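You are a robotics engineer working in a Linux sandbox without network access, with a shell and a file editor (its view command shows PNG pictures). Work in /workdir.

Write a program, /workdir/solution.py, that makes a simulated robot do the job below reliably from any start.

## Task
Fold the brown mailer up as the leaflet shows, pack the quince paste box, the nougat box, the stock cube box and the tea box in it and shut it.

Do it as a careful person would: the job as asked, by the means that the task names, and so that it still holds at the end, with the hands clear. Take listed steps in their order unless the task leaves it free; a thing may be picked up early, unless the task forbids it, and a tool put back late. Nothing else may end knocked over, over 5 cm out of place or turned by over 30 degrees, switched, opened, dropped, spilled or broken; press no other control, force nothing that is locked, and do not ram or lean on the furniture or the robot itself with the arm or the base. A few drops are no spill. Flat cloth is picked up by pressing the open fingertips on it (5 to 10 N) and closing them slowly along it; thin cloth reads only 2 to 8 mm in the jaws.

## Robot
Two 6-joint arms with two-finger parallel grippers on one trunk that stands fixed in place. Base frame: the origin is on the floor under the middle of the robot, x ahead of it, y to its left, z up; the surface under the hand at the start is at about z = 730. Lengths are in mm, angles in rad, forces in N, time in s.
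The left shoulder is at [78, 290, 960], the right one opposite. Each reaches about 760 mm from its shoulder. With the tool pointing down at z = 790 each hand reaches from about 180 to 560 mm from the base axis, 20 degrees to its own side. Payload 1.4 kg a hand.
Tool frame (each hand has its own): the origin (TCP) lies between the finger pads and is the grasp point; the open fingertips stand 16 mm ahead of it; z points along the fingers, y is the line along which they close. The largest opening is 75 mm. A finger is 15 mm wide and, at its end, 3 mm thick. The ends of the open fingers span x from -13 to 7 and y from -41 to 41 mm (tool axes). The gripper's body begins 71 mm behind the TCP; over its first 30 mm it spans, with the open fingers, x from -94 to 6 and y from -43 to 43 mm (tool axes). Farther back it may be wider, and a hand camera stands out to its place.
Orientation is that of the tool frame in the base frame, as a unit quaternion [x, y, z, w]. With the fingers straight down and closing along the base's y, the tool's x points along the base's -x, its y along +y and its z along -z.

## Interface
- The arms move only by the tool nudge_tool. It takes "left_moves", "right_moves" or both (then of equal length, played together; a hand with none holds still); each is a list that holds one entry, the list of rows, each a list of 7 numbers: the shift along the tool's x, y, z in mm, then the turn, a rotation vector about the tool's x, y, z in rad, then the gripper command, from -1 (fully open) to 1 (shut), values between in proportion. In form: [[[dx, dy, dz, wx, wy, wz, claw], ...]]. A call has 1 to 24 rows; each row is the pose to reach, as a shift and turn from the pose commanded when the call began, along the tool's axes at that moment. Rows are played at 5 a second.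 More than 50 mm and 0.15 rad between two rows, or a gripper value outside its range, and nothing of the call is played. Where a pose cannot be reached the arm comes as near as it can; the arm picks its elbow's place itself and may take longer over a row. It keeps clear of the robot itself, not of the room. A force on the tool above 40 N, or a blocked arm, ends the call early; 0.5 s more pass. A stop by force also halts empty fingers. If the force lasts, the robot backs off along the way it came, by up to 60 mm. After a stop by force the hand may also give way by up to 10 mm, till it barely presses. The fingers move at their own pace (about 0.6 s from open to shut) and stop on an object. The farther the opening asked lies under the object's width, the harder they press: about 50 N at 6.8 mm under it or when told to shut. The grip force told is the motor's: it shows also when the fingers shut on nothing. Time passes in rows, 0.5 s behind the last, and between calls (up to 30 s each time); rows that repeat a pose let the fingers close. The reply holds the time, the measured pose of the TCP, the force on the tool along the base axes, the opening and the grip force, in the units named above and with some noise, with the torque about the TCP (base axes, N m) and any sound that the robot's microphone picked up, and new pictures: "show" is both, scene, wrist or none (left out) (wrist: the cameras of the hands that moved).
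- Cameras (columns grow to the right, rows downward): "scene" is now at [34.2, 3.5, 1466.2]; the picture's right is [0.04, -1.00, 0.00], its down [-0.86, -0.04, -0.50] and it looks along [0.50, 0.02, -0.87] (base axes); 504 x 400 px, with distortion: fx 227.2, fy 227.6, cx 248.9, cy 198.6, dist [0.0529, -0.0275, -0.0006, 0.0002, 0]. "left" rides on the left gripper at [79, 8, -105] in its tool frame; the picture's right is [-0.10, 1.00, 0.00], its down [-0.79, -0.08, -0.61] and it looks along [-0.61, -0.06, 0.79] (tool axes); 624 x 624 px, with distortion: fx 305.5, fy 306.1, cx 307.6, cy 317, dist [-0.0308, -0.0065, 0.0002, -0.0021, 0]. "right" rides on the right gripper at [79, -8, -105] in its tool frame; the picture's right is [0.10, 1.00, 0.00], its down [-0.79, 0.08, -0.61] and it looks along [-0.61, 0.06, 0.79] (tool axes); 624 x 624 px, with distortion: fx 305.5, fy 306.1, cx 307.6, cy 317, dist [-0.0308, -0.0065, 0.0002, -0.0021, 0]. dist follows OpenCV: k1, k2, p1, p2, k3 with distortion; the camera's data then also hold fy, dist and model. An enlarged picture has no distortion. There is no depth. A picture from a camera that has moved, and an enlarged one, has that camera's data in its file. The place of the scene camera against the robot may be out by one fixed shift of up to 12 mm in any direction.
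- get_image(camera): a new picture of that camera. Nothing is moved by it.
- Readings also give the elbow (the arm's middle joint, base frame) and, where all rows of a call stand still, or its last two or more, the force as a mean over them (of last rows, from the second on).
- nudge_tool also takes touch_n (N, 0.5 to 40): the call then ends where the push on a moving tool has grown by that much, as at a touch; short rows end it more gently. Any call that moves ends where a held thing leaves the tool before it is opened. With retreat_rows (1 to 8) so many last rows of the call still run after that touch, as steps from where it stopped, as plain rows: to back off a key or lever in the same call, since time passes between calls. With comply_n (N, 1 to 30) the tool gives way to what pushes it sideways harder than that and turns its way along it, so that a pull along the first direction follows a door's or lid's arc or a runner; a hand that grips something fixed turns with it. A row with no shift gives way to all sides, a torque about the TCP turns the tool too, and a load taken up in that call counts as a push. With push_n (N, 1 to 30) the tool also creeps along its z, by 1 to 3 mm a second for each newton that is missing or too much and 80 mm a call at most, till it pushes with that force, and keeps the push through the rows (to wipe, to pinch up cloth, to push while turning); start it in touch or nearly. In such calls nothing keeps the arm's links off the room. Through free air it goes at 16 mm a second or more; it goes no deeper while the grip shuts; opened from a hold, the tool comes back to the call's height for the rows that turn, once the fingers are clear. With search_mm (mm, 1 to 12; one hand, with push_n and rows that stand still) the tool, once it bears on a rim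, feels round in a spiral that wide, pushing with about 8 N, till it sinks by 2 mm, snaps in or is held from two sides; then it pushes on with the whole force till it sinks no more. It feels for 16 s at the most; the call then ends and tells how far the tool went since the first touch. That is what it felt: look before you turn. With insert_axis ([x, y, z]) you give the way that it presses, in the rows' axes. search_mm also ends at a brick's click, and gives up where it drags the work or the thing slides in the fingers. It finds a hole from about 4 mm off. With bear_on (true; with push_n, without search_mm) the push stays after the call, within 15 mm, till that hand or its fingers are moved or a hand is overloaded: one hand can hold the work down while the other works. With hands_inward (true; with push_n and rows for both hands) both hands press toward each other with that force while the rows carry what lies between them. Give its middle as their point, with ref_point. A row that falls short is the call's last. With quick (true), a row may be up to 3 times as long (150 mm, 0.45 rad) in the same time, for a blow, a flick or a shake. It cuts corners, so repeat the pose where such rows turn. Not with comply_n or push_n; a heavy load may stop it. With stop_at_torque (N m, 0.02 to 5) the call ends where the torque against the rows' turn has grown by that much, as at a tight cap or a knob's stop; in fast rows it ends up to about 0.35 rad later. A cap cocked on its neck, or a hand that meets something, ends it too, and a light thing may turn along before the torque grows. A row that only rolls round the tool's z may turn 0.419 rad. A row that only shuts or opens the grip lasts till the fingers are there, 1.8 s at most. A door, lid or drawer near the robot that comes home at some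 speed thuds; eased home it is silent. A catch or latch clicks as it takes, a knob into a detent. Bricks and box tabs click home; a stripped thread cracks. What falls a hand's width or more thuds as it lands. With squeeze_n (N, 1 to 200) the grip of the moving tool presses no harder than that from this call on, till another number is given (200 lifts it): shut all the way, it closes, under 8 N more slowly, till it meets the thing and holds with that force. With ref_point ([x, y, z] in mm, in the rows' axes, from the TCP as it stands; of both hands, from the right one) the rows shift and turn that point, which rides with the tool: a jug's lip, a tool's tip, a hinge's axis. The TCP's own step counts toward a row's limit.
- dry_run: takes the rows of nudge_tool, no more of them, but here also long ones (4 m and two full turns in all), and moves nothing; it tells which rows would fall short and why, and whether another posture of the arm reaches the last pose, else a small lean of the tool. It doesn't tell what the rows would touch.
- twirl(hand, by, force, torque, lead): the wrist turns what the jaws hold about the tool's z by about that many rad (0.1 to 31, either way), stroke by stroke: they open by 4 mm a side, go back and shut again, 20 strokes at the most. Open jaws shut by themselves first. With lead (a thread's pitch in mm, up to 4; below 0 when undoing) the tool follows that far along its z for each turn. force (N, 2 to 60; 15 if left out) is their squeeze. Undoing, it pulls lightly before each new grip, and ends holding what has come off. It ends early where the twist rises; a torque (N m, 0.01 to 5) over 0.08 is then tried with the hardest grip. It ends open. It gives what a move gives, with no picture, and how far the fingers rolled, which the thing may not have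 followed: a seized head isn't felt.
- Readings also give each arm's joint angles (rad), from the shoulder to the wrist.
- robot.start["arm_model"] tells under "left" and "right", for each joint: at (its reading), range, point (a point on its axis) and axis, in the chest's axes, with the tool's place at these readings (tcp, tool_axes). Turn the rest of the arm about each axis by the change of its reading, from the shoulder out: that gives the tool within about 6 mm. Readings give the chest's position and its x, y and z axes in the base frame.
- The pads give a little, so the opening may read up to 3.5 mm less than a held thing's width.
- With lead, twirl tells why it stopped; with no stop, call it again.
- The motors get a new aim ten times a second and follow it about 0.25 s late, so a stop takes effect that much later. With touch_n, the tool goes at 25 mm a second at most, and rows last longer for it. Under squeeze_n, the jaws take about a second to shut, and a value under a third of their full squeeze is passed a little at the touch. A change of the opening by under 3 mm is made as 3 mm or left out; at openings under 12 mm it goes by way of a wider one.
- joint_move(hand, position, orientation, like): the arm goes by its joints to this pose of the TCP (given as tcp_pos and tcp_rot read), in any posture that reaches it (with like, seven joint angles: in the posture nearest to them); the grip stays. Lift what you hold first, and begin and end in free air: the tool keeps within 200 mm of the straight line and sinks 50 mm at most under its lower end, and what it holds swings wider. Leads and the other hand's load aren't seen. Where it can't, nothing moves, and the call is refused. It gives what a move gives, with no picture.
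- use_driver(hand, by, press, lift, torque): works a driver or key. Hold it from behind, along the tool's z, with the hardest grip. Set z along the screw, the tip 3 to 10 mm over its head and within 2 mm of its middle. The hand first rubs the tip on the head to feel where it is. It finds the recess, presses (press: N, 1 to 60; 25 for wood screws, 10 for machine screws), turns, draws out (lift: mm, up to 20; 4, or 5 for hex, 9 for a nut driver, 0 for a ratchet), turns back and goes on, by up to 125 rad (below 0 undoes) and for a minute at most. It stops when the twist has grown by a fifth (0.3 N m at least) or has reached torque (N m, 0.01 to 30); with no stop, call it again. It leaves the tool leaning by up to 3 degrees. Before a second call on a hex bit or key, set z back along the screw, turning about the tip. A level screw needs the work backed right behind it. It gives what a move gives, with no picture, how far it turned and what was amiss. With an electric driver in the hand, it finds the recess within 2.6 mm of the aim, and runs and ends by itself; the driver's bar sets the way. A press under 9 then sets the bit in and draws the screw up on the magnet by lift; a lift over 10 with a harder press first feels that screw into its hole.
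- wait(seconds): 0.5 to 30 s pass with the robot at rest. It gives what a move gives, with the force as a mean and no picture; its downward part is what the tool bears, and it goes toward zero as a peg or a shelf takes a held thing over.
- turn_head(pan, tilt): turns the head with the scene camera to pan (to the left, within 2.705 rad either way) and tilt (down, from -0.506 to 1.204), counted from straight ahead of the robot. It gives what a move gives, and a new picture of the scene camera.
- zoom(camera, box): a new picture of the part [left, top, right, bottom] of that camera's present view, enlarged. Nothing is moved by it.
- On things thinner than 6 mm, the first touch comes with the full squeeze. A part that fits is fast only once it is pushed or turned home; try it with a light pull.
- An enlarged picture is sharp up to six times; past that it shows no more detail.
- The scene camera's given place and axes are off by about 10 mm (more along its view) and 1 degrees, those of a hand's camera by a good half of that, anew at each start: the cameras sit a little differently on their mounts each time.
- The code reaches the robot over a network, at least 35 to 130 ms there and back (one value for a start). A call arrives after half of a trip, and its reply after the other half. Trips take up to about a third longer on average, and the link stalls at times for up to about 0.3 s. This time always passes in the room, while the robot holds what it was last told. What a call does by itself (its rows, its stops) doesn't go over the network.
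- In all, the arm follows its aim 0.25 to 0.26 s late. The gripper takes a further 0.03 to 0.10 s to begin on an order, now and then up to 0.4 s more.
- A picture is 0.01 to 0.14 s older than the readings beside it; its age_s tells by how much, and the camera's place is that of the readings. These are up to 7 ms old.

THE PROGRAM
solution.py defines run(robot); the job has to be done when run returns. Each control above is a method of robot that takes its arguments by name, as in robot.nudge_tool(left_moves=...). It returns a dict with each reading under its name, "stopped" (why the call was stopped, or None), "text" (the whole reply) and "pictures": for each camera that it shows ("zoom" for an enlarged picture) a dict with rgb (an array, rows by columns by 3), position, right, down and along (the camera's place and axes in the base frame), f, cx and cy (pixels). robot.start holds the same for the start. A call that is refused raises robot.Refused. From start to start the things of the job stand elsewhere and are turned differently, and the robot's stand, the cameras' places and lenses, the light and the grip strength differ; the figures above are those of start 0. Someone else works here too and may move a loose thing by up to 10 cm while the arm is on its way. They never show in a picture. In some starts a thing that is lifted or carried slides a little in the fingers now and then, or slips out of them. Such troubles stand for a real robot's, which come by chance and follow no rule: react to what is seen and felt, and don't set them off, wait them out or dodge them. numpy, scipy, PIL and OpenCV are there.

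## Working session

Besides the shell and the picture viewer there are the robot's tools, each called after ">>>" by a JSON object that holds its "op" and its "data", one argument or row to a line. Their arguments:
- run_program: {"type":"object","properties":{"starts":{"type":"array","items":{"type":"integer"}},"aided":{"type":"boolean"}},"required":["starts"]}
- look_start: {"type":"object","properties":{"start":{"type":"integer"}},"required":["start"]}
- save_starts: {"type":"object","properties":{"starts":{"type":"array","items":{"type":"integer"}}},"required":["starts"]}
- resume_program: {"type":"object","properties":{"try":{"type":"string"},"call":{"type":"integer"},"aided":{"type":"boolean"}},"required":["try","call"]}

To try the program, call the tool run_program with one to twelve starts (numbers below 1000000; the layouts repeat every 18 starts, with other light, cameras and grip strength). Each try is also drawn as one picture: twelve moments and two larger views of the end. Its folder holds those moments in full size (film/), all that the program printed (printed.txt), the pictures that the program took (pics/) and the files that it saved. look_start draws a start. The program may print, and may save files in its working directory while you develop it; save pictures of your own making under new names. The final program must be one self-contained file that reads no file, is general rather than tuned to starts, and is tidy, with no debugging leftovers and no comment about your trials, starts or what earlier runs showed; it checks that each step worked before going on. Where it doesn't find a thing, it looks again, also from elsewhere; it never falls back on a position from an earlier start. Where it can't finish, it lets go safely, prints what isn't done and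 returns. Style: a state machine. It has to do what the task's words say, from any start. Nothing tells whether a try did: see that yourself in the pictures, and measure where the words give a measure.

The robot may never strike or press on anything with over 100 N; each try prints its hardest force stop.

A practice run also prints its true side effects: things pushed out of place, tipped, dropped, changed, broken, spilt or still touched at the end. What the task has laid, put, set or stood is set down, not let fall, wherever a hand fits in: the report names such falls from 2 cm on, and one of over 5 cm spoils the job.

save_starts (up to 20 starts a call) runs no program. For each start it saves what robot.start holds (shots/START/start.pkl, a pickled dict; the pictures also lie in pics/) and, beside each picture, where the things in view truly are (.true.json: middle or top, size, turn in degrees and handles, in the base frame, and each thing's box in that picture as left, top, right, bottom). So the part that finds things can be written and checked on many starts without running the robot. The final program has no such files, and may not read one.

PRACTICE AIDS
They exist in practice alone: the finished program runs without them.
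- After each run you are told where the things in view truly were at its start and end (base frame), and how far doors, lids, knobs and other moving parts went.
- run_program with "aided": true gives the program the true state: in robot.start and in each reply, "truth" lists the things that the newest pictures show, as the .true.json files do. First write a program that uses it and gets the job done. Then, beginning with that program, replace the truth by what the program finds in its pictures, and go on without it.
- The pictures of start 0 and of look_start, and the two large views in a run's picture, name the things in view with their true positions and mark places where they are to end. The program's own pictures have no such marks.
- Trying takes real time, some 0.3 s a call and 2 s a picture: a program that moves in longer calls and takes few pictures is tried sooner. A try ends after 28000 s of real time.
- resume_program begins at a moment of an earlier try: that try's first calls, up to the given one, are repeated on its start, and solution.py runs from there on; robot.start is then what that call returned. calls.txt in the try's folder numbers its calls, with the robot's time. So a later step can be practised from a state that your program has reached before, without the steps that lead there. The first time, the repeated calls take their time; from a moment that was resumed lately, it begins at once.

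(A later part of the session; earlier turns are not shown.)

```bash
cd /workdir/dev; sed -n 268,440p j_job.py
```

```text
        rig.play(roll(np.linspace(102, peak, 4), creasing).press(front_load(peak, (0, -4, -13))).hold(1))
        track = roll(np.linspace(peak - 8, 80, 6), lambda tilt: ((tilt - 80) / 7.5, (tilt - 80) / 30))
        for tilt in range(70, -1, -10):
            moment = min(300, (80 - tilt) * 13)
            track.line(front_grip(80, 0, 24, tilt), step=12, force=front_load(80, -(2 + moment / 113 / max(cosd(tilt), 0.5)) * UP, moment))
        track.hold(1)
        for angle, moment in ((100, 300), (112, 300), (120, 300), (90, 130)):
            track.line(front_grip(angle, 0), force=front_load(angle, -6 * UP, moment)).hold(2)
        rig.play(track)
        self.check_pinch(hand, "front wall")
        self.hold, self.angles = Hold(hand, side, 0, 24), {"front": 90, "back": 65}
        self.locate("back", "lid")
        if self.angles["back"] < 52:
            raise Trouble("the back wall does not stay up")
        return "prop"

    def prop(self):
        """Bends a back ear backward as a leg, which keeps the back wall up till the first side wall holds it."""
        rig, hand, side = self.rig, self.second, self.side
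        turned = [standing(self.base[0, 3], 130 * side, -60 * side), standing(self.work_x + 15, 110 * side, -35 * side)]
        self.bring(*turned)
        rig.play(self.holding(60, 10).hold(1))
        self.angles["front"] = 62
        self.locate("back", "lid")
        start = prop_pose(0, -20)
        track = self.approach(hand, shifted(start, (35, 0, 45)), 0).line(start, step=15)
        for angle in np.linspace(0, -140, 11):
            down = np.interp(-angle, (0, 25, 60, 110), (0, 1.5, 1.5, 0))
            track.line(prop_pose(angle), force=-min(1.8, -angle / 11) * wing_push(angle) - down * UP)
        track.hold(2)
        for angle in (-120, -100, -80, -60, -45):
            track.line(prop_pose(angle), force=-max(0, (-angle - 65) / 35) * wing_push(angle))
        rig.play(track.line(shifted(prop_pose(-45), (35, 0, 45))))
        self.angles.update({hand + " back ear": -70, "back": 69})
        self.park(hand)
        self.let_go(62)
        self.angles["base"] = -3
        self.locate("base", "back", "lid")
        if self.angles["back"] < 67:
            raise Trouble("the back wall is not propped up")
        return "ears"

    # ---- ears and side walls

    def side_hand(self):
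        """The hand whose side of the mailer is to be folded next."""
        return self.second if self.locked else self.first

    def fold_ear(self, hand, end):
        name, wall = (hand + " back ear", self.angles["back"]) if end > 0 else (hand + " front ear", 89)
        first, last = self.angles.get(name, 0), 175 if end > 0 else 152
        start = ear_pose(end, wall, first, 24)
        track = self.approach(hand, shifted(start, (55, 0, 55)), 0).line(start, step=15)
        for angle in np.linspace(first, last, int((last - first) / 15) + 1):
            track.line(ear_pose(end, wall, angle), force=min(1.8, (angle - first) / 11) * ear_push(end, wall, angle))
        track.hold(2)
        for angle in (135, 115, 95, 75, 60):
            track.line(ear_pose(end, wall, angle), force=max(0, (angle - 85) / 40) * ear_push(end, wall, angle))
        self.rig.play(track.line(shifted(ear_pose(end, wall, 60), (55, 0, 55))))
        self.angles[name] = 80

    def ears(self):
        hand = self.side_hand()
        self.take_hold(OTHER[hand])
        self.bring(standing(self.work_x, 0, -8 * self.side * len(self.locked)))
        self.angles["back"] = 88 if self.locked else 80
        self.rig.play(self.holding(89, 11, 120).hold(1))
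        self.locate("back", "lid")
        for end in (1, -1):
            self.fold_ear(hand, end)
        self.locate("back", "lid")
        return "raise_side"

    def raise_side(self):
        """The holding hand lifts the mailer so that a finger gets under the side wall, which then raises it."""
        rig, hand = self.rig, self.side_hand()
        angle, lift = (87, 34) if self.locked else (82, 36)
        under = shifted(side_pose(0, 0), UP * 12)
        track = self.reach(hand, shifted(under, (55, 0, 30)), 0, self.frame(hand)).line(shifted(under, (50, 0, 0)), step=15)
        rig.play(track, self.holding(angle + 3, lift=lift))
        rig.play(self.track(hand).line(under, step=12).hold(1))
        rig.play(self.track(hand).line(side_pose(20, 26), step=8), self.holding(angle).press(front_load(angle, -13 * UP, 80)).hold(1))
        self.angles.update({hand + " outer": 14, hand + " top": 6, hand + " inner": 6})
        self.locate(hand + " outer", hand + " inner", "back", "lid")
        return self.stand_side(self.track(hand), 25)

    def stand_side(self, track, first):
        """With a fingertip behind the side wall, pushes that on from this angle till it is upright."""
        hand = self.side_hand()
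        for outer in range(first, 91, 5):
            track.line(side_pose(outer, outer + min(14, outer - 19)), force=1.9 * side_push(outer + 20))
        self.rig.play(track.hold(1))
        self.rig.play(self.holding(88 if self.locked else 86, 13, 200).hold(1))
        self.angles.update({hand + " outer": 89, hand + " top": 7, hand + " inner": 6, hand + " front ear": 90, hand + " back ear": 90})
        self.locate("back", "lid")
        return "roll_side"

    def roll_side(self):
        """Rolls the inner wall over the ears, till the fingers stand astride the double wall."""
        track = self.track(self.side_hand())
        for inner, opening in ((120, 0), (135, 10), (150, 24), (165, 36), (180, 36)):
            track.line(side_pose(90, inner, opening), opening=opening, step=6, force=7.5 * side_push(inner))
        return self.straddle_side(track.hold(1), ((36, 53, 10, 8), (33, 46, 9, 4), (29, 36, 6, 0)))

    def straddle_side(self, track, steps):
        for opening, w, down, clear in steps:
            track.line(shifted(side_fork(opening, w), clear * U), opening=opening, force=-down * UP, step=4).hold(2)
        self.rig.play(track)
        return "squeeze_side"

    def catch_side(self):
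        """Gets hold again of a side wall that has sprung back, rolled over or not."""
        hand = self.side_hand()
        outer, top, inner = (self.angles[hand + name] for name in SIDE_PANELS)
        if top + inner < 60:
            start = shifted(side_pose(outer, outer + top + inner), -15 * side_push(outer))
            return self.stand_side(self.approach(hand, shifted(start, (45, 0, 0)), 0).line(start, step=12), 5 * int(outer / 5))
        start = side_lever(outer, 18, 10)
        track = self.approach(hand, shifted(start, (35, 0, 35)), 38).line(start, step=12)
        for share in np.linspace(0, 1, 9):
            angle = outer + (90 - outer) * share
            track.line(side_lever(angle, 18), step=6, force=5 * share * side_push(angle))
        return self.straddle_side(track.hold(2).line(side_lever(90, 0), turn=0.06), ((33, 43, 8, -5), (29, 36, 6, 0)))

    def squeeze_side(self):
        """Squeezes the double wall, so lightly that the fingers can slide, and strokes the inner wall down, its tabs into their slots."""
        rig, hand = self.rig, self.side_hand()
        rig.clicks = 0
        rig.play(self.track(hand).line(side_fork(25, 27, 4), opening=25, force=SLACK, step=8).hold(2))
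        if rig.lag(hand)[2] > 12:
            raise Trouble(f"the fingers are not astride the {hand} side wall")
        rig.play(self.track(hand).hold(1, 0).line(side_fork(13, 24, 7), step=2).hold(5), squeeze_n=21)
        for push, down in ((14, 25), (16, 28), (16, 28)):
            if rig.clicks < 2:
                track = self.track(hand).press((push, 0, 0)).press((push, 1.5, -10), 2).press((push, 3.3, -down), 8)
                rig.play(track.hold(1).press(SLACK), squeeze_n=16)
        rig.play(self.track(hand).hold(3, 30).line(side_fork(26, 75)))
        self.angles.update({hand + " outer": 90, hand + " top": 85, hand + " inner": 95})
        self.park(hand)
        if self.see_side() < 80:
            raise Trouble(f"the {hand} side wall has sprung back")
        self.angles[hand + " outer"] = 90
        self.locate("back", "lid")
        return "lock_side"

    def see_side(self):
        """Finds the shape of the side wall in work; gives the angle of its outer wall."""
        names = [self.side_hand() + name for name in SIDE_PANELS]
        self.recognise([dict(zip(names, shape)) for shape in SIDE_SHAPES], names[0], "back", "lid")
        return self.angles[names[0]]

    def lock_side(self):
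        """Presses on the double wall, each time nearer to its inner edge, till the fingertips pass inside it."""
        rig, hand, way, presses = self.rig, self.side_hand(), np.array([-0.1, 0.15, -1]), 0
        self.approach(hand, side_top(96, 80), 0)
        for u in (96, 93, 90, 87, 84, 105, 102, 99):
            rig.play(self.track(hand).line(side_top(u, 72)).hold(3))
            rig.correct(hand, 0.8)
            rig.play(self.track(hand).line(side_top(u, 68)).hold(2).line(side_top(u, 60), step=3, force=6 * way).hold(2))
            track, on_wall = self.track(hand), rig.lag(hand)[2] > -7
            if on_wall:
                track.press(14 * way, 2).hold(1).press(22 * way, 2).hold(3)
            rig.play(track.press(SLACK).line(side_top(u, 80)))
            presses += on_wall
            if (presses and not on_wall) or rig.lag(hand)[2] < -12:
                break
        self.park(hand)
        if self.see_side() < 80 or not (presses and rig.clicks > 1 or self.failures["lock_side"]):
            raise Trouble(f"the {hand} side wall is not locked")
        self.angles.update({hand + " outer": 90, hand + " top": 89, hand + " inner": 91, "back": 88})
        self.locked.append(hand)
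        if len(self.locked) == 2:
            self.bring(self.packing_site("left"))
```

```bash
cd /workdir/dev; cat i_bench.py k_run.py
```

```text
# ---------------------------------------------------------------- knowing where things are, and free ways between them

TABLE_TOP = [(x, y, TABLE) for x in (150, 800) for y in (-650, 650)]
BOX_GRIP, FULL_GRIP = 28, 200                       # the boxes do not bear the gripper's full force
Hold = namedtuple("Hold", "hand side u r")          # a pinch on the front wall


def park_pose(hand):
    return pose(DOWN, (290, 470 * SIDE[hand], 960))


class Bench:
    """The things on the table as last seen, and moves of the hands among them."""

    def __init__(self, robot):
        self.rig, self.table = Rig(robot), None
        self.base, self.angles = None, {}           # the mailer's pose and the angles of its panels
        self.boxes, self.packed = {}, {}            # poses of the boxes on the table, and of those in the mailer in its axes
        self.loose, self.hold = (), None            # the panels whose angles may change by themselves
        self.taken_at = None                        # the pose of the tool where it last took up a box

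    def frame(self, hand, side=None):
        """The mailer's axes for a hand that works from its own side, or from this one."""
        return Frame(self.base, side or -SIDE[hand])

    def track(self, hand, side=None):
        return self.rig.track(hand, self.frame(hand, side))

    def locate(self, *loose):
        """Finds the mailer and the angles of the loose panels anew; gives how far it is from where it was thought."""
        view, self.loose = self.rig.look(corners(self.base, self.angles), 15), loose
        self.angles.update({"lid": 0} if "lid" in loose else {})
        found = fit_mailer(view, self.base, self.angles, loose)
        for back in self.angles["back"] + np.array([-9, 9]) if "back" in loose and found[2] < 0.88 else ():
            found = max(found, fit_mailer(view, self.base, {**self.angles, "back": min(back, 89)}, loose), key=lambda fit: fit[2])
        if found[2] < 0.72:
            view = self.rig.look(corners(self.base, self.angles), 110)
            rough = spot_mailer(view, self.base, self.angles) if self.angles else spot_blank(self.rig.look(TABLE_TOP))[0]
            view = self.rig.look(corners(rough, self.angles), 15)
            found = max(found, fit_mailer(view, rough, self.angles, loose), key=lambda fit: fit[2])
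        if found[2] < 0.45:
            raise Trouble("the mailer is not seen as it should be")
        before = corners(self.base, self.angles)
        distance = np.linalg.norm(corners(found[0], self.angles) - before, axis=1).mean()
        self.base, self.angles = found[:2]
        if self.hold:
            frame = self.frame(self.hold.hand, self.hold.side)
            self.hold = self.hold._replace(u=carry(inv(frame.origin) @ self.rig.where(self.hold.hand), TIP)[0])
        return distance

    def recognise(self, shapes, *loose):
        """Finds the mailer in that one of the shapes (changes to its angles) which agrees best with the picture."""
        shapes = [{**self.angles, **shape} for shape in shapes]
        view = self.rig.look(np.concatenate([corners(self.base, shape) for shape in shapes]), 100)
        starts = [(base, shape) for shape in shapes for base in (self.base, spot_mailer(view, self.base, shape))]
        self.base, self.angles, _ = best_fit(view, starts, loose)
        self.locate(*loose)

    def undisturbed(self):
        """Whether the mailer still stands where it was seen; if not, it is found anew."""
        before = self.base, self.angles, self.hold
        if self.locate(*self.loose) > 6:
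            return False
        self.base, self.angles, self.hold = before
        return True

    def find_box(self, name):
        """Finds a box on the table: from the head, and failing that with the hand cameras from either side."""
        near = spot_box(self.rig.look(TABLE_TOP), name)
        box = None if near is None else fit_box(self.rig.look(near, 75), name, near)
        for hand, y in (("left", 200), ("right", -200), ("left", 430), ("right", -430)):
            if box is None:
                self.rig.play(self.reach(hand, pose(tilted(0, 30), (330, y, 980)), 75).hold(2), show="wrist")
                view = self.rig.hand_view(hand)
                near = spot_box(view, name)
                box = None if near is None else fit_box(view, name, near)
                self.park(hand)
        if box is None:
            raise Trouble(f"the {name} is not found")
        self.boxes[name] = box

    def room(self, arm, q, opening):
        """The clearance of an arm at these joints from all that is known to stand about."""
        balls, other = arm.balls(q, opening), self.rig.arms[OTHER[arm.hand]]
        boxes = {**self.boxes, **{name: self.base @ box for name, box in self.packed.items()}}
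        return min(arm.body_room(q, opening), (balls[:, 2] - balls[:, 3]).min() - TABLE,
                   room_between(balls, other.balls(other.q, other.opening)) - 10,
                   self.table.before_leaflet(balls, balls[:, 3]),
                   room_to_panels(balls, panel_poses(self.base, self.angles)),
                   *[room_between(balls, box_balls(name, box)) + 10 for name, box in boxes.items()])

    def reachable(self, hand, *poses, opening=0, spare=0):
        """Whether the hand reaches all these poses, clear of the robot and the leaflet."""
        arm = self.rig.arms[hand]
        for T in poses:
            q, miss = arm.solve(T)
            balls = arm.balls(q, opening)
            if miss > 1 or q[2] < BENT or arm.body_room(q, opening) < 22 + spare or self.table.before_leaflet(balls, balls[:, 3]) < 5:
                return False
        return True

    def reach(self, hand, goal, opening, frame=Frame()):
        """A track through free air to the pose."""
        arm, goal = self.rig.arms[hand], frame.pose(goal)
        end, miss = arm.solve(goal)
        if miss > 3:
            raise Trouble(f"the {hand} hand cannot reach {goal[:3, 3].round()}")
        wide = max(opening, arm.opening)
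        ends, known = [(q, self.room(arm, q, wide)) for q in (arm.q, end)], {}

        def lack(a, b):
            """By how much the way between two postures comes too close to something."""
            key = a.tobytes() + b.tobytes()
            if key not in known:
                known[key] = max(min(25, *[room - 3 + 25 * np.abs(q - at).max() for at, room in ends]) - self.room(arm, q, wide)
                                 for q in np.linspace(a, b, 2 + int(np.abs(b - a).max() / 0.08))[1:])
            return known[key]

        def ways_off(q):
            T = arm.tool(q)
            steps = [UP * h + np.array([0, arm.side * y, 0]) - T[:3, 2] * back for h, y, back in
                     ((0, 0, 70), (90, 0, 0), (40, 90, 30), (170, 40, 0), (60, 190, 0))]
            return [[]] + [[arm.solve(shifted(T, d), q)[0]] for d in steps]

        aside = [[]] + [[arm.solve(pose(tilted(0, 25), (x, arm.side * y, z)))[0]] for x, y, z in ((300, 330, 930), (330, 180, 1020))]
        leaving, coming = ways_off(arm.q), ways_off(end)
        paths = [[arm.q, *a, *m, *b, end] for a in leaving for m in aside for b in coming]
        best = (np.inf, None)
        for path in sorted(paths, key=lambda p: (np.abs(np.diff(p, axis=0)) * (2, 2, 2, 1, 1, 0.5)).max(1).sum() + 0.05 * len(p)):
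            if all(lack(a, b) < best[0] for a, b in zip(path, path[1:])):
                best = max(lack(a, b) for a, b in zip(path, path[1:])), path
                if best[0] <= 0:
                    break
        if best[0] > 15:
            raise Trouble(f"the {hand} hand finds no free way to {goal[:3, 3].round()}")
        track, arm.trim = self.rig.track(hand, frame), np.zeros(6)
        for q in best[1][1:]:
            track.swing(q, opening)
        return track

    def approach(self, hand, goal, opening, side=None):
        """Brings the hand to a pose in the mailer's axes, and again if the mailer was moved meanwhile."""
        for _ in range(3):
            self.rig.play(self.reach(hand, goal, opening, self.frame(hand, side)))
            if self.hold or self.undisturbed():
                return self.track(hand, side)
        raise Trouble("the mailer does not stay where it is")

    def park(self, *hands):
        for hand in hands:
            self.rig.play(self.reach(hand, park_pose(hand), 75), squeeze_n=FULL_GRIP)

    def free(self, hand):
        """Takes a hand out of whatever it was doing and parks it; a box that it still holds goes back to where it lay."""
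        rig, arm = self.rig, self.rig.arms[hand]
        if len(arm.cargo) and rig.squeezes(hand):
            rig.play(self.reach(hand, shifted(self.taken_at, UP * 35), arm.opening), carrying=True)
            self.set_down(hand, self.taken_at)
        arm.cargo = np.zeros((0, 4))
        if self.hold and self.hold.hand == hand:
            self.hold = None
        if gap(arm.tool(), park_pose(hand))[0] > 40:
            wider = 75 if arm.tool()[2, 3] > TABLE + 85 else 16 if rig.width(hand) > 1 else 0
            track = rig.track(hand).hold(3, np.clip(rig.width(hand) + wider, 0, 75))
            if arm.body_room(arm.q, arm.opening) < 22:
                track.line(shifted(arm.tool(), (25, 0, 0)), step=12)
            tool = arm.tool(track.q)
            backs = [shifted(tool, UP * up - tool[:3, 2] * back) for up, back in ((15, 60), (15, 30), (40, 0))]
            for back in [back for back in backs if self.reachable(hand, back)][:1]:
                track.line(back, step=12)
            rig.play(track)
        self.park(hand)

    def pinches(self, hand):
        return 1.0 < self.rig.width(hand) < 4.5

    def check_pinch(self, hand, what):
        if not self.pinches(hand):
            raise Trouble(f"the {hand} hand has missed the {what}")

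    def holding(self, angle, down=0, moment=0, lift=0):
        """A track on which the holding hand keeps the front wall at this angle and presses the base down, or lifts it."""
        hand, side, u, r = self.hold
        track = self.rig.track(hand, Frame(shifted(self.base, UP * lift), side))
        return track.line(front_grip(angle, u, r), force=front_load(angle, -down * UP, moment, r), step=8)

    def take_hold(self, hand, place=None):
        """Pinches the front wall, above the boxes if there are any: on the hand's own side, or from a side at a given u."""
        tilt, r = max(self.angles.get("base", 0), 0), 41 if self.packed else 24
        side, u = place or (-SIDE[hand], 45 if self.packed else 56)
        angle = self.angles["front"] + self.angles.get("base", 0)
        track = self.approach(hand, front_grip(angle, u, 85, tilt), 30 if self.packed else 40, side)
        self.rig.play(track.line(front_grip(angle, u, r, tilt), step=12).hold(1).hold(4, 0))
        self.check_pinch(hand, "front wall")
        self.hold = Hold(hand, side, u, r)
        self.rig.play(self.holding(89, 4, 100))
        self.angles.update(base=0, front=89)

    def let_go(self, angle):
        """Lets the front wall go at its resting angle and parks the hand."""
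        hand, _, u, _ = self.hold
        self.rig.play(self.holding(angle).hold(3, 30).line(front_grip(angle, u, 90)))
        self.hold, self.angles["front"] = None, angle
        self.park(hand)

    def slide(self, hand, goals, lift, track=None):
        """Takes the mailer by the pinched front wall through these poses; the track has it lifted by so much already."""
        track = track or self.rig.track(hand)
        grip, track.frame = inv(shifted(self.base, UP * lift)) @ track.arm.tool(track.q), Frame()
        for goal in goals:
            distance, angle = gap(self.base, goal)
            for share in np.linspace(0, 1, 2 + int(max(distance / 20, angle / 0.08)))[1:]:
                track.line(shifted(blend(self.base, goal, share), UP * lift) @ grip)
            self.base = goal
        self.rig.play(track.hold(1).line(self.base @ grip, step=4).hold(1))
        self.check_pinch(hand, "front wall")

    def bring(self, *goals):
        """Takes the mailer through these poses with the holding hand."""
        lift = 3 if self.packed else 8
        self.angles["front"] = 89
        self.slide(self.hold.hand, goals, lift, self.holding(89, lift=lift))

    def pick(self, name, hand, choose_grasp):
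        """Lifts a box off the table, by the grasp in its axes that choose_grasp gives for its pose."""
        rig, width = self.rig, BOXES[name][1]
        for _ in range(3):
            box = self.boxes[name]
            grasp = choose_grasp(box)
            rig.play(self.reach(hand, shifted(box @ grasp, UP * 45), min(75, width + 28)).hold(2), show="wrist")
            seen = fit_box(rig.hand_view(hand), name, np.r_[box[:2, 3], TABLE])
            if seen is None:
                self.park(hand)
                self.find_box(name)
                continue
            self.boxes[name] = seen = like(seen, box)
            if gap(seen, box)[0] < 12 and gap(seen, box)[1] < 0.15:
                break
        else:
            raise Trouble(f"the {name} is not where it was seen")
        rig.play(rig.track(hand).line(shifted(seen @ grasp, UP * 25), seen @ grasp, step=12).hold(1).hold(6, width - 7), squeeze_n=BOX_GRIP)
        self.check_grip(hand, name)
        del self.boxes[name]
        rig.arms[hand].cargo, self.taken_at = box_balls(name, inv(grasp)), seen @ grasp
        rig.play(rig.track(hand).line(shifted(seen @ grasp, UP * 35), step=15), carrying=True)
        return grasp

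    def drag(self, name, hand, goal):
        """Draws a box some way toward a point, with the shut fingertips on its top."""
        top = carry(self.boxes[name], (0, 0, BOXES[name][2] / 2))
        way = np.r_[goal[:2] - top[:2], 0]
        way *= min(1, 80 / np.linalg.norm(way))
        outward = top - self.rig.arms[hand].points[0]
        starts = [touching(tilted(math.degrees(math.atan2(outward[1], outward[0])), tilt), TIP, top + UP * 5 * abs(sind(tilt)))
                  for tilt in (0, 25, -25, 45, -45, 58)]
        start = next((T for T in starts if self.reachable(hand, *[shifted(T, d + UP * h) for d in (0, way) for h in (0, 35)])), None)
        if start is None:
            raise Trouble(f"the {name} is out of reach")
        track = self.reach(hand, shifted(start, UP * 35), 0).line(shifted(start, UP * 8), step=10).line(start, step=3).press(-5 * UP)
        self.rig.play(track.line(shifted(start, way), step=6).hold(2).press(SLACK).line(shifted(start, way + UP * 35)))
        self.boxes[name] = shifted(self.boxes[name], way)
        self.park(hand)

    def check_grip(self, hand, name):
        if not self.rig.squeezes(hand) or abs(self.rig.width(hand) - BOXES[name][1]) > 6.5:
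            raise Trouble(f"the {name} is not between the fingers")

    def set_down(self, hand, tool, way=(12 * UP,)):
        """Lowers the carried box, by way of these shifts from it, till the tool has this pose."""
        first, *others = [shifted(tool, d) for d in way]
        self.rig.play(self.rig.track(hand).line(first, step=12).hold(1).line(*others, tool, step=4).hold(2), carrying=True)
        if self.rig.lag(hand)[2] > 10:
            raise Trouble("the box has landed on something")
        self.rig.arms[hand].cargo = np.zeros((0, 4))


def work(job, state):
    visits = Counter()
    while state != "done":
        visits[state] += 1
        try:
            if visits[state] > 20:
                raise Trouble("the step does not come to an end")
            state = getattr(job, state)()
        except (Trouble, job.rig.robot.Refused, ValueError) as trouble:
            print(f"{state}: {trouble}")
            job.failures[state] += 1
            job.failed = job.failed if state == "recover" else state
            if job.failures[state] > 4:
                return give_up(job)
            state = "recover"
    print("The mailer is folded, packed and shut.")


def give_up(job):
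    for _ in range(2):
        try:
            job.stop_work()
            break
        except (Trouble, job.rig.robot.Refused, ValueError) as trouble:
            print(f"letting go: {trouble}")
    print(f"Not done: the step '{job.failed}' and those after it.")


def run(robot):
    work(Job(robot), "survey")
```

```bash
cd /workdir/dev; cat b_arm.py c_rig.py
```

```text
# ---------------------------------------------------------------- one arm

JOINTS = [0, 1, 3, 4, 5, 6]
REST = np.array([0, 0, np.pi / 2, 0, np.pi / 2, 0])
BENT = 0.7                                          # with a straighter elbow the force reads false
WRIST = (-44, 0, -166)                              # in the tool's axes
LINK_MASS = np.array([0.15, 1.47, 0.98, 0.46, 0.35, 0.75])
LINK_CENTRE = np.array([[10, 0, 21], [20, 0, 173], [150, 0, 359], [325, 0, 411], [350, 0, 365], [430, 0, 361.0]])
FLEX = np.radians([0, 0.08, 0, 0.52, 0.9, 0])       # give of each joint under gravity, per N m
STIFFNESS = np.array([80, 80, 80, 10, 10, 10.0])    # of the motors, in N m per rad
FRICTION = np.radians([0.18, 0.55, 0.42, 0.32, 0.42, 0.3])   # how far each joint trails its aim
TRIM = np.array([0.02, 0.02, 0.02, 0.06, 0.06, 0.04])        # the most that is added to it for a shortfall


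def read_pose(reply, hand):
    return pose(Rotation.from_quat(reply[hand + "_tcp_rot"]).as_matrix(), reply[hand + "_tcp_pos"])


def camera_pose(picture):
    return pose(np.c_[unit(picture["right"]), unit(picture["down"]), unit(picture["along"])], picture["position"])


class Arm:
    """Kinematics of an arm as its motors read it, and as it truly is once calibrated."""

    def __init__(self, hand, start):
        self.hand, self.side = hand, SIDE[hand]
        model = start["arm_model"][hand]
        chest = pose(np.array(start["chest axes"]).T.round(), np.round(start["chest position"]))
        at = np.array(model["at"])[JOINTS]
        self.low, self.high = np.array(model["range"])[JOINTS].T
        self.points = carry(chest, np.array(model["point"])[JOINTS])
        self.axes = np.array([unit(a) for a in np.array(model["axis"])[JOINTS]])
        self.tip = chest @ pose(axes(model["tool_axes"][2], x=np.array(model["tool_axes"][0])), model["tcp"])
        links = self.links(2 * REST - at)
        self.points = np.array([carry(L, p) for L, p in zip(links, self.points)])
        self.axes = np.array([(L[:3, :3] @ a).round() for L, a in zip(links, self.axes)])
        self.tip = links[-1] @ self.tip
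        self.tip[:3, :3] = self.tip[:3, :3].round()
        self.root = pose(None, self.points[0])
        self.mount = inv(self.nominal(at)) @ camera_pose(start["pictures"][hand])
        self.set_errors(np.zeros(22))
        self.q = at                                 # the joints as wanted
        self.aim = read_pose(start, hand)           # the pose last commanded
        self.lead = np.zeros(6)                     # the way each joint last went, -1 to 1
        self.force = np.zeros(6)                    # the force and moment that the fingertips are to exert
        self.trim = np.zeros(6)                     # what is added to the joints' aims for a lasting shortfall
        self.sent = at                              # the joints last aimed at, friction aside
        self.opening = float(np.clip(start[hand + "_gripper_width"], 0, 75))
        self.cargo = np.zeros((0, 4))               # balls for a carried box, in the tool's axes

    def set_errors(self, x):
        self.errors = np.array(x)
        self.base = self.root @ twist(x[0:6]) @ inv(self.root)
        self.offset = np.r_[0, x[6:10], 0]
        self.flange = twist(x[10:16])
        self.lens = self.mount @ twist(x[16:22])

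    def links(self, q):
        T, out = np.eye(4), []
        for point, axis, angle in zip(self.points, self.axes, q - REST):
            T = T @ hinge(point, axis, angle)
            out.append(T)
        return out

    def nominal(self, q):
        return self.links(q)[-1] @ self.tip

    def sag(self, q):
        L = np.array(self.links(q))
        R, t = L[:, :3, :3], L[:, :3, 3]
        centre = np.einsum("nij,nj->ni", R, LINK_CENTRE + self.points[0]) + t
        point, axis = np.einsum("nij,nj->ni", R, self.points) + t, np.einsum("nij,nj->ni", R, self.axes)
        weight = LINK_MASS * 9.81e-3
        lever = np.cumsum((centre * weight[:, None])[::-1], 0)[::-1] - point * np.cumsum(weight[::-1])[::-1, None]
        return FLEX * (axis[:, 1] * lever[:, 0] - axis[:, 0] * lever[:, 1])

    def tool(self, q=None):
        q = self.q if q is None else q
        return self.base @ self.nominal(q + self.offset + self.sag(q)) @ self.flange

    def jacobian(self, L, at):
        axis = np.einsum("nij,nj->ni", L[:, :3, :3], self.axes)
        point = np.einsum("nij,nj->ni", L[:, :3, :3], self.points) + L[:, :3, 3]
        return np.cross(axis, at - point).T, axis.T

    def strain(self, q, force):
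        """How far the joints have to be aimed past q for the fingertips to exert this force (N) and moment (N mm)."""
        if not force.any():
            return np.zeros(6)
        L = np.array(self.links(q))
        return np.vstack(self.jacobian(L, carry(L[-1] @ self.tip, (0, 0, 16)))).T @ force / 1000 / STIFFNESS

    def descend(self, goal, q, steps=40):
        """Joints that bring the nominal chain to the goal, and the miss in mm."""
        scale = np.array([1, 1, 1, 200, 200, 200.0])
        for _ in range(steps):
            L = np.array(self.links(q))
            T = L[-1] @ self.tip
            miss = np.r_[goal[:3, 3] - T[:3, 3], log(goal[:3, :3] @ T[:3, :3].T)] * scale
            if np.abs(miss).max() < 0.02:
                break
            J = np.vstack(self.jacobian(L, T[:3, 3])) * scale[:, None]
            step = np.linalg.solve(J.T @ J + 20 * np.eye(6), J.T @ miss)
            q = np.clip(q + step * min(1, 0.4 / np.abs(step).max()), self.low + 0.03, self.high - 0.03)
        return q, np.linalg.norm(miss)

    def solve(self, T, q=None):
        """Joint readings at which the tool truly has the pose T, and the miss in mm."""
        goal = inv(self.base) @ T @ inv(self.flange)
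        if q is None:
            wrist = carry(goal, WRIST) - self.points[0]
            turn = -self.side * math.atan2(wrist[1], wrist[0])
            q = np.array([turn, 0.6, 1.5, 0.6, 1.57, 0])
            q[5] = min(np.linspace(-1.8, 1.8, 5), key=lambda r: gap(self.nominal(np.r_[q[:5], r]), goal)[1])
        else:
            q = q + self.offset
        bent, miss = self.descend(goal, q)
        q = bent - self.offset - self.sag(bent - self.offset)
        return q, miss + 200 * np.abs(q - np.clip(q, self.low + 0.02, self.high - 0.02)).sum()

    def balls(self, q, opening):
        """Balls (x, y, z, radius) that stand for the hand, its camera, the wrist and the forearm."""
        L = [self.base @ T for T in self.links(q + self.offset)]
        tool, w = L[5] @ self.tip @ self.flange, opening / 2
        finger = [(0, 1, 12, 5), (-6, 3, 0, 10), (-14, 6, -18, 14), (-10, 12, -45, 17), (-45, 12, -45, 17), (-78, 13, -56, 16)]
        hand = [(x, s * (y + w), z, r) for x, y, z, r in finger for s in (1, -1)]
        hand += [(x, y, -76, 20) for x in (-10, -44, -78) for y in (-29, 0, 29)]
        hand += [(-44, 0, z, 33) for z in (-105, -135, -170)] + [(x, 0, -105, 8) for x in (5, 25, 45, 62)]
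        hand = np.r_[hand, [(79, 8 * self.side, -105, 18)], self.cargo]
        elbow, wrist, knuckle = carry(L[2], self.points[2]), carry(L[2], self.points[3]), self.points[4]
        rest = [(*carry(L[3], knuckle + UP * h), 38) for h in (0, 28)] + [(*wrist, 48)]
        rest += [(*carry(L[3], knuckle + (-40, 0, -10)), 38)] + [(*(wrist + (elbow - wrist) * t), 48) for t in (0.25, 0.5, 0.75)]
        return np.r_[np.c_[carry(tool, hand[:, :3]), hand[:, 3]], rest]

    def body_room(self, q, opening):
        """Clearance from the plate that carries the arms, in truth and as the robot reckons it from its readings."""
        balls = self.balls(q, opening)
        read = carry(self.nominal(q) @ inv(self.tool(q)), balls[:, :3])
        outside = [np.c_[P[:, 0] - 160, np.abs(P[:, 2] - 842) - 12].clip(0) for P in (balls, read)]
        return (np.linalg.norm(outside, axis=2) - balls[:, 3] + [[0], [5]]).min()

    def drift(self):
        """How far the wrist lies from where it is read, in a working posture."""
        q = self.solve(pose(DOWN, (380, 100 * self.side, 800)))[0]
        return carry(self.tool(q), WRIST) - carry(self.nominal(q), WRIST)

    def read_joints(self, reply):
        """The joints in a reply, refined by the more finely given poses of the tool and its camera."""
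        q = np.array(reply[self.hand + "_joint angles"])[JOINTS]
        T = self.nominal(q)
        T[:3, 3] = reply[self.hand + "_tcp_pos"]
        picture = reply.get("pictures", {}).get(self.hand)
        if picture:
            T[:3, :3] = camera_pose(picture)[:3, :3] @ self.mount[:3, :3].T
        return self.descend(T, q, 3)[0]


# ---------------------------------------------------------------- both arms

class Trouble(Exception):
    """A step did not go as planned."""


def room_between(a, b):
    return (np.linalg.norm(a[:, None, :3] - b[None, :, :3], axis=2) - a[:, None, 3] - b[None, :, 3]).min()


def wrench(force):
    """A force, with or without a moment, as six numbers."""
    return np.r_[force, np.zeros(6 - len(force))]


def row_of(start, aim, opening):
    step = inv(start) @ aim
    return [*step[:3, 3].tolist(), *log(step[:3, :3]).tolist(), 1 - opening / 37.5]


class Frame:
    """Axes in which tool poses and forces are given; with side -1 they are mirrored from right to left."""

    def __init__(self, origin=np.eye(4), side=1):
        self.origin, self.side = origin @ np.diag([side, 1, 1, 1.0]), side

    def pose(self, T):
        return self.origin @ T @ np.diag([1, self.side, 1, 1.0])

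    def load(self, force):
        R, force = self.origin[:3, :3], wrench(force)
        return np.r_[R @ force[:3], self.side * R @ force[3:]]


class Track:
    """A motion of one hand under construction: rows of joint readings, finger opening and fingertip force."""

    def __init__(self, arm, frame=Frame()):
        self.arm, self.frame, self.rows = arm, frame, []
        self.q, self.opening, self.force = arm.q, arm.opening, arm.force

    def add(self, q, opening=None, force=None):
        self.q = q
        self.opening = self.opening if opening is None else opening
        self.force = self.force if force is None else force
        self.rows.append((self.q, self.opening, self.force))
        return self

    def hold(self, rows=1, opening=None):
        for _ in range(rows):
            self.add(self.q, opening)
        return self

    def press(self, force, rows=3):
        """Changes the force evenly, staying in place."""
        for f in np.linspace(self.force, self.frame.load(force), rows + 1)[1:]:
            self.add(self.q, force=f)
        return self

    def line(self, *poses, step=30.0, turn=0.11, opening=None, force=None):
        """Straight lines through the poses; the opening and the force change evenly along the first one."""
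        for B in map(self.frame.pose, poses):
            A, first = self.arm.tool(self.q), np.r_[self.opening, self.force]
            last = np.r_[self.opening if opening is None else opening, self.force if force is None else self.frame.load(force)]
            distance, angle = gap(A, B)
            n = max(1, math.ceil(max(distance / step, angle / turn) - 1e-3))
            for i in range(1, n + 1):
                q, miss = self.arm.solve(blend(A, B, i / n), self.q)
                if miss > 3:
                    raise Trouble(f"the {self.arm.hand} hand cannot reach {B[:3, 3].round()}")
                now = first + (last - first) * i / n
                self.add(q, now[0], now[1:])
        return self

    def swing(self, goal, opening=None):
        """A move joint by joint to a pose or to joint readings."""
        if np.shape(goal) == (4, 4):
            T = self.frame.pose(goal)
            goal, miss = self.arm.solve(T)
            if miss > 3:
                raise Trouble(f"the {self.arm.hand} hand cannot reach {T[:3, 3].round()}")
        first = self.q
        tools = [self.arm.nominal(first + (goal - first) * t) for t in np.linspace(0, 1, 9)]
        pace = max(max(d / 38, a / 0.115) for d, a in (gap(A, B) for A, B in zip(tools, tools[1:])))
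        n = max(1, math.ceil(8 * max(pace, np.abs(goal - first).max() / 8 / 0.2)))
        for i in range(1, n + 1):
            self.add(first + (goal - first) * i / n, opening)
        return self


class Rig:
    """Sends tracks to the robot, making up for joint friction, and takes pictures."""

    def __init__(self, robot):
        self.robot, self.reply, self.clicks = robot, robot.start, 0
        self.arms = {hand: Arm(hand, robot.start) for hand in SIDE}
        self.scene = {k: v for k, v in robot.start["pictures"]["scene"].items() if k != "rgb"}
        self.size = robot.start["pictures"]["scene"]["rgb"].shape[1::-1]
        self.eye, self.white = camera_pose(self.scene), {}      # the table's tint in each hand's camera

    def track(self, hand, frame=Frame()):
        return Track(self.arms[hand], frame)

    def play(self, *tracks, show=None, carrying=False, **options):
        """Plays the tracks together; raises Trouble where a call is stopped or falls short.

        Card that gives way between the fingers stops a call like a dropped thing, a crease that snaps stops it like a
        blow, and a single row may be out of reach; a few times over, the rows then go on."""
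        tracks = [t for t in tracks if t.rows]
        sent = {hand: arm.aim for hand, arm in self.arms.items()}
        rows, patience = self.aims(tracks), 8
        while rows:
            part = self.in_steps(sent, rows)
            moves = {hand + "_moves": [[row_of(sent[hand], *row[hand]) for row, _ in part]] for hand in rows[0]}
            rows = rows[part[-1][1]:]
            self.reply = self.listen(self.robot.nudge_tool(**moves, **options, show=show if show and not rows else "none"))
            sent.update({hand: aim for hand, (aim, _) in part[-1][0].items()})
            why = self.reply["stopped"] or "".join(re.findall("out of reach.*", self.reply["text"]))
            if not why:
                continue
            self.anchor(*SIDE)
            row, costs = re.search(r"row (\d+)", why), {"out of reach": 3} if carrying else {"out of reach": 2, "held thing": 1, "force": 4}
            patience -= next((cost for word, cost in costs.items() if word in why and row), 9)
            if patience < 0:
                self.take_over()
                raise Trouble("a move was cut short: " + why)
            sent = {hand: read_pose(self.reply, hand) for hand in SIDE}
            played = [row for row, _ in part]
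            nearest = np.argmin([max(gap(sent[hand], aim)[0] for hand, (aim, _) in row.items()) for row in played[:int(row.group(1))]])
            first = nearest if "force" in why else min(int(row.group(1)), len(played) - 1)
            still = {hand: (arm.aim, arm.opening) for hand, arm in self.arms.items()}
            rows = [{**still, **row} for row in played[first:] + rows]
        return self.reply

    @staticmethod
    def in_steps(sent, rows):
        """The first rows cut into steps that a row may take, each with the number of rows done by it."""
        part, before = [], sent
        for done, row in enumerate(rows):
            n = math.ceil(max(max(d / 48, a / 0.143, 1) for d, a in (gap(before[hand], row[hand][0]) for hand in row)))
            part += [({hand: (blend(before[hand], aim, j / n), w) for hand, (aim, w) in row.items()}, done + (j == n))
                     for j in range(1, n + 1)]
            before = {hand: aim for hand, (aim, _) in row.items()}
        return part[:24]

    @staticmethod
    def aims(tracks):
        """Row by row, the pose and opening to command for each hand."""
        rows = []
        for i in range(max((len(t.rows) for t in tracks), default=0)):
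            for track in tracks:
                arm = track.arm
                arm.q, arm.opening, arm.force = track.rows[min(i, len(track.rows) - 1)]
                q = arm.q + arm.strain(arm.q, arm.force) + arm.trim
                arm.lead = np.clip(arm.lead + (q - arm.sent) / (0.5 * FRICTION), -1, 1)
                arm.sent, arm.aim = q, arm.nominal(q + FRICTION * arm.lead)
            rows.append({t.arm.hand: (t.arm.aim, t.arm.opening) for t in tracks})
        return rows

    def listen(self, reply):
        self.clicks += sum(line.count("click") for line in reply["text"].split("\n") if line.startswith("heard"))
        return reply

    def rest(self, seconds):
        self.reply = self.listen(self.robot.wait(seconds=seconds))

    def anchor(self, *hands):
        """Commands the poses last read: rows count from the pose commanded, which is not told at the start or after a stop."""
        for hand in hands:
            try:
                self.listen(self.robot.joint_move(hand=hand, position=self.reply[hand + "_tcp_pos"],
                                                  orientation=self.reply[hand + "_tcp_rot"], like=self.reply[hand + "_joint angles"]))
            except self.robot.Refused:
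                pass

    def take_over(self):
        """Goes on from where the arms read to be."""
        for arm in self.arms.values():
            arm.q, arm.aim = arm.read_joints(self.reply), read_pose(self.reply, arm.hand)
            arm.sent, arm.lead, arm.force, arm.trim = arm.q, np.zeros(6), np.zeros(6), np.zeros(6)

    def correct(self, hand, gain=0.7):
        """From the next row on, aims the joints past their goals by a share of what they last fell short."""
        arm = self.arms[hand]
        arm.trim = np.clip(arm.trim + gain * (arm.q - arm.read_joints(self.reply)), -TRIM, TRIM)

    def where(self, hand):
        """The true pose of the tool by the last readings."""
        arm = self.arms[hand]
        return arm.tool(arm.read_joints(self.reply))

    def width(self, hand):
        return self.reply[hand + "_gripper_width"]

    def squeezes(self, hand):
        return self.reply[hand + "_finger_force"] > 10

    def lag(self, hand):
        """How far the tool is from where it is wanted."""
        return self.where(hand)[:3, 3] - self.arms[hand].tool()[:3, 3]

    def look(self, points, margin=20.0):
        """An enlarged scene picture that holds these points."""
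        corners = np.concatenate([np.reshape(points, (-1, 3)) + d for d in np.r_[np.eye(3), -np.eye(3)] * margin])
        xy = project(self.scene, self.eye, corners)
        size = np.array(self.size, float)
        half = size / 2 * np.clip((np.ptp(xy, axis=0) / size).max(), 1 / 6, 1)
        middle = np.clip((xy.min(0) + xy.max(0)) / 2, half, size - half)
        box = np.r_[middle - half, middle + half].round().astype(int).tolist()
        balls = np.concatenate([arm.balls(arm.q, arm.opening) for arm in self.arms.values()])
        return View(self.robot.zoom(camera="scene", box=box)["pictures"]["zoom"], self.eye, balls)

    def hand_view(self, hand):
        """The picture of that hand's camera in the last reply."""
        arm = self.arms[hand]
        view = View(self.reply["pictures"][hand], self.where(hand) @ arm.lens, white=self.white.get(hand))
        view.joints = arm.read_joints(self.reply)
        return view
```

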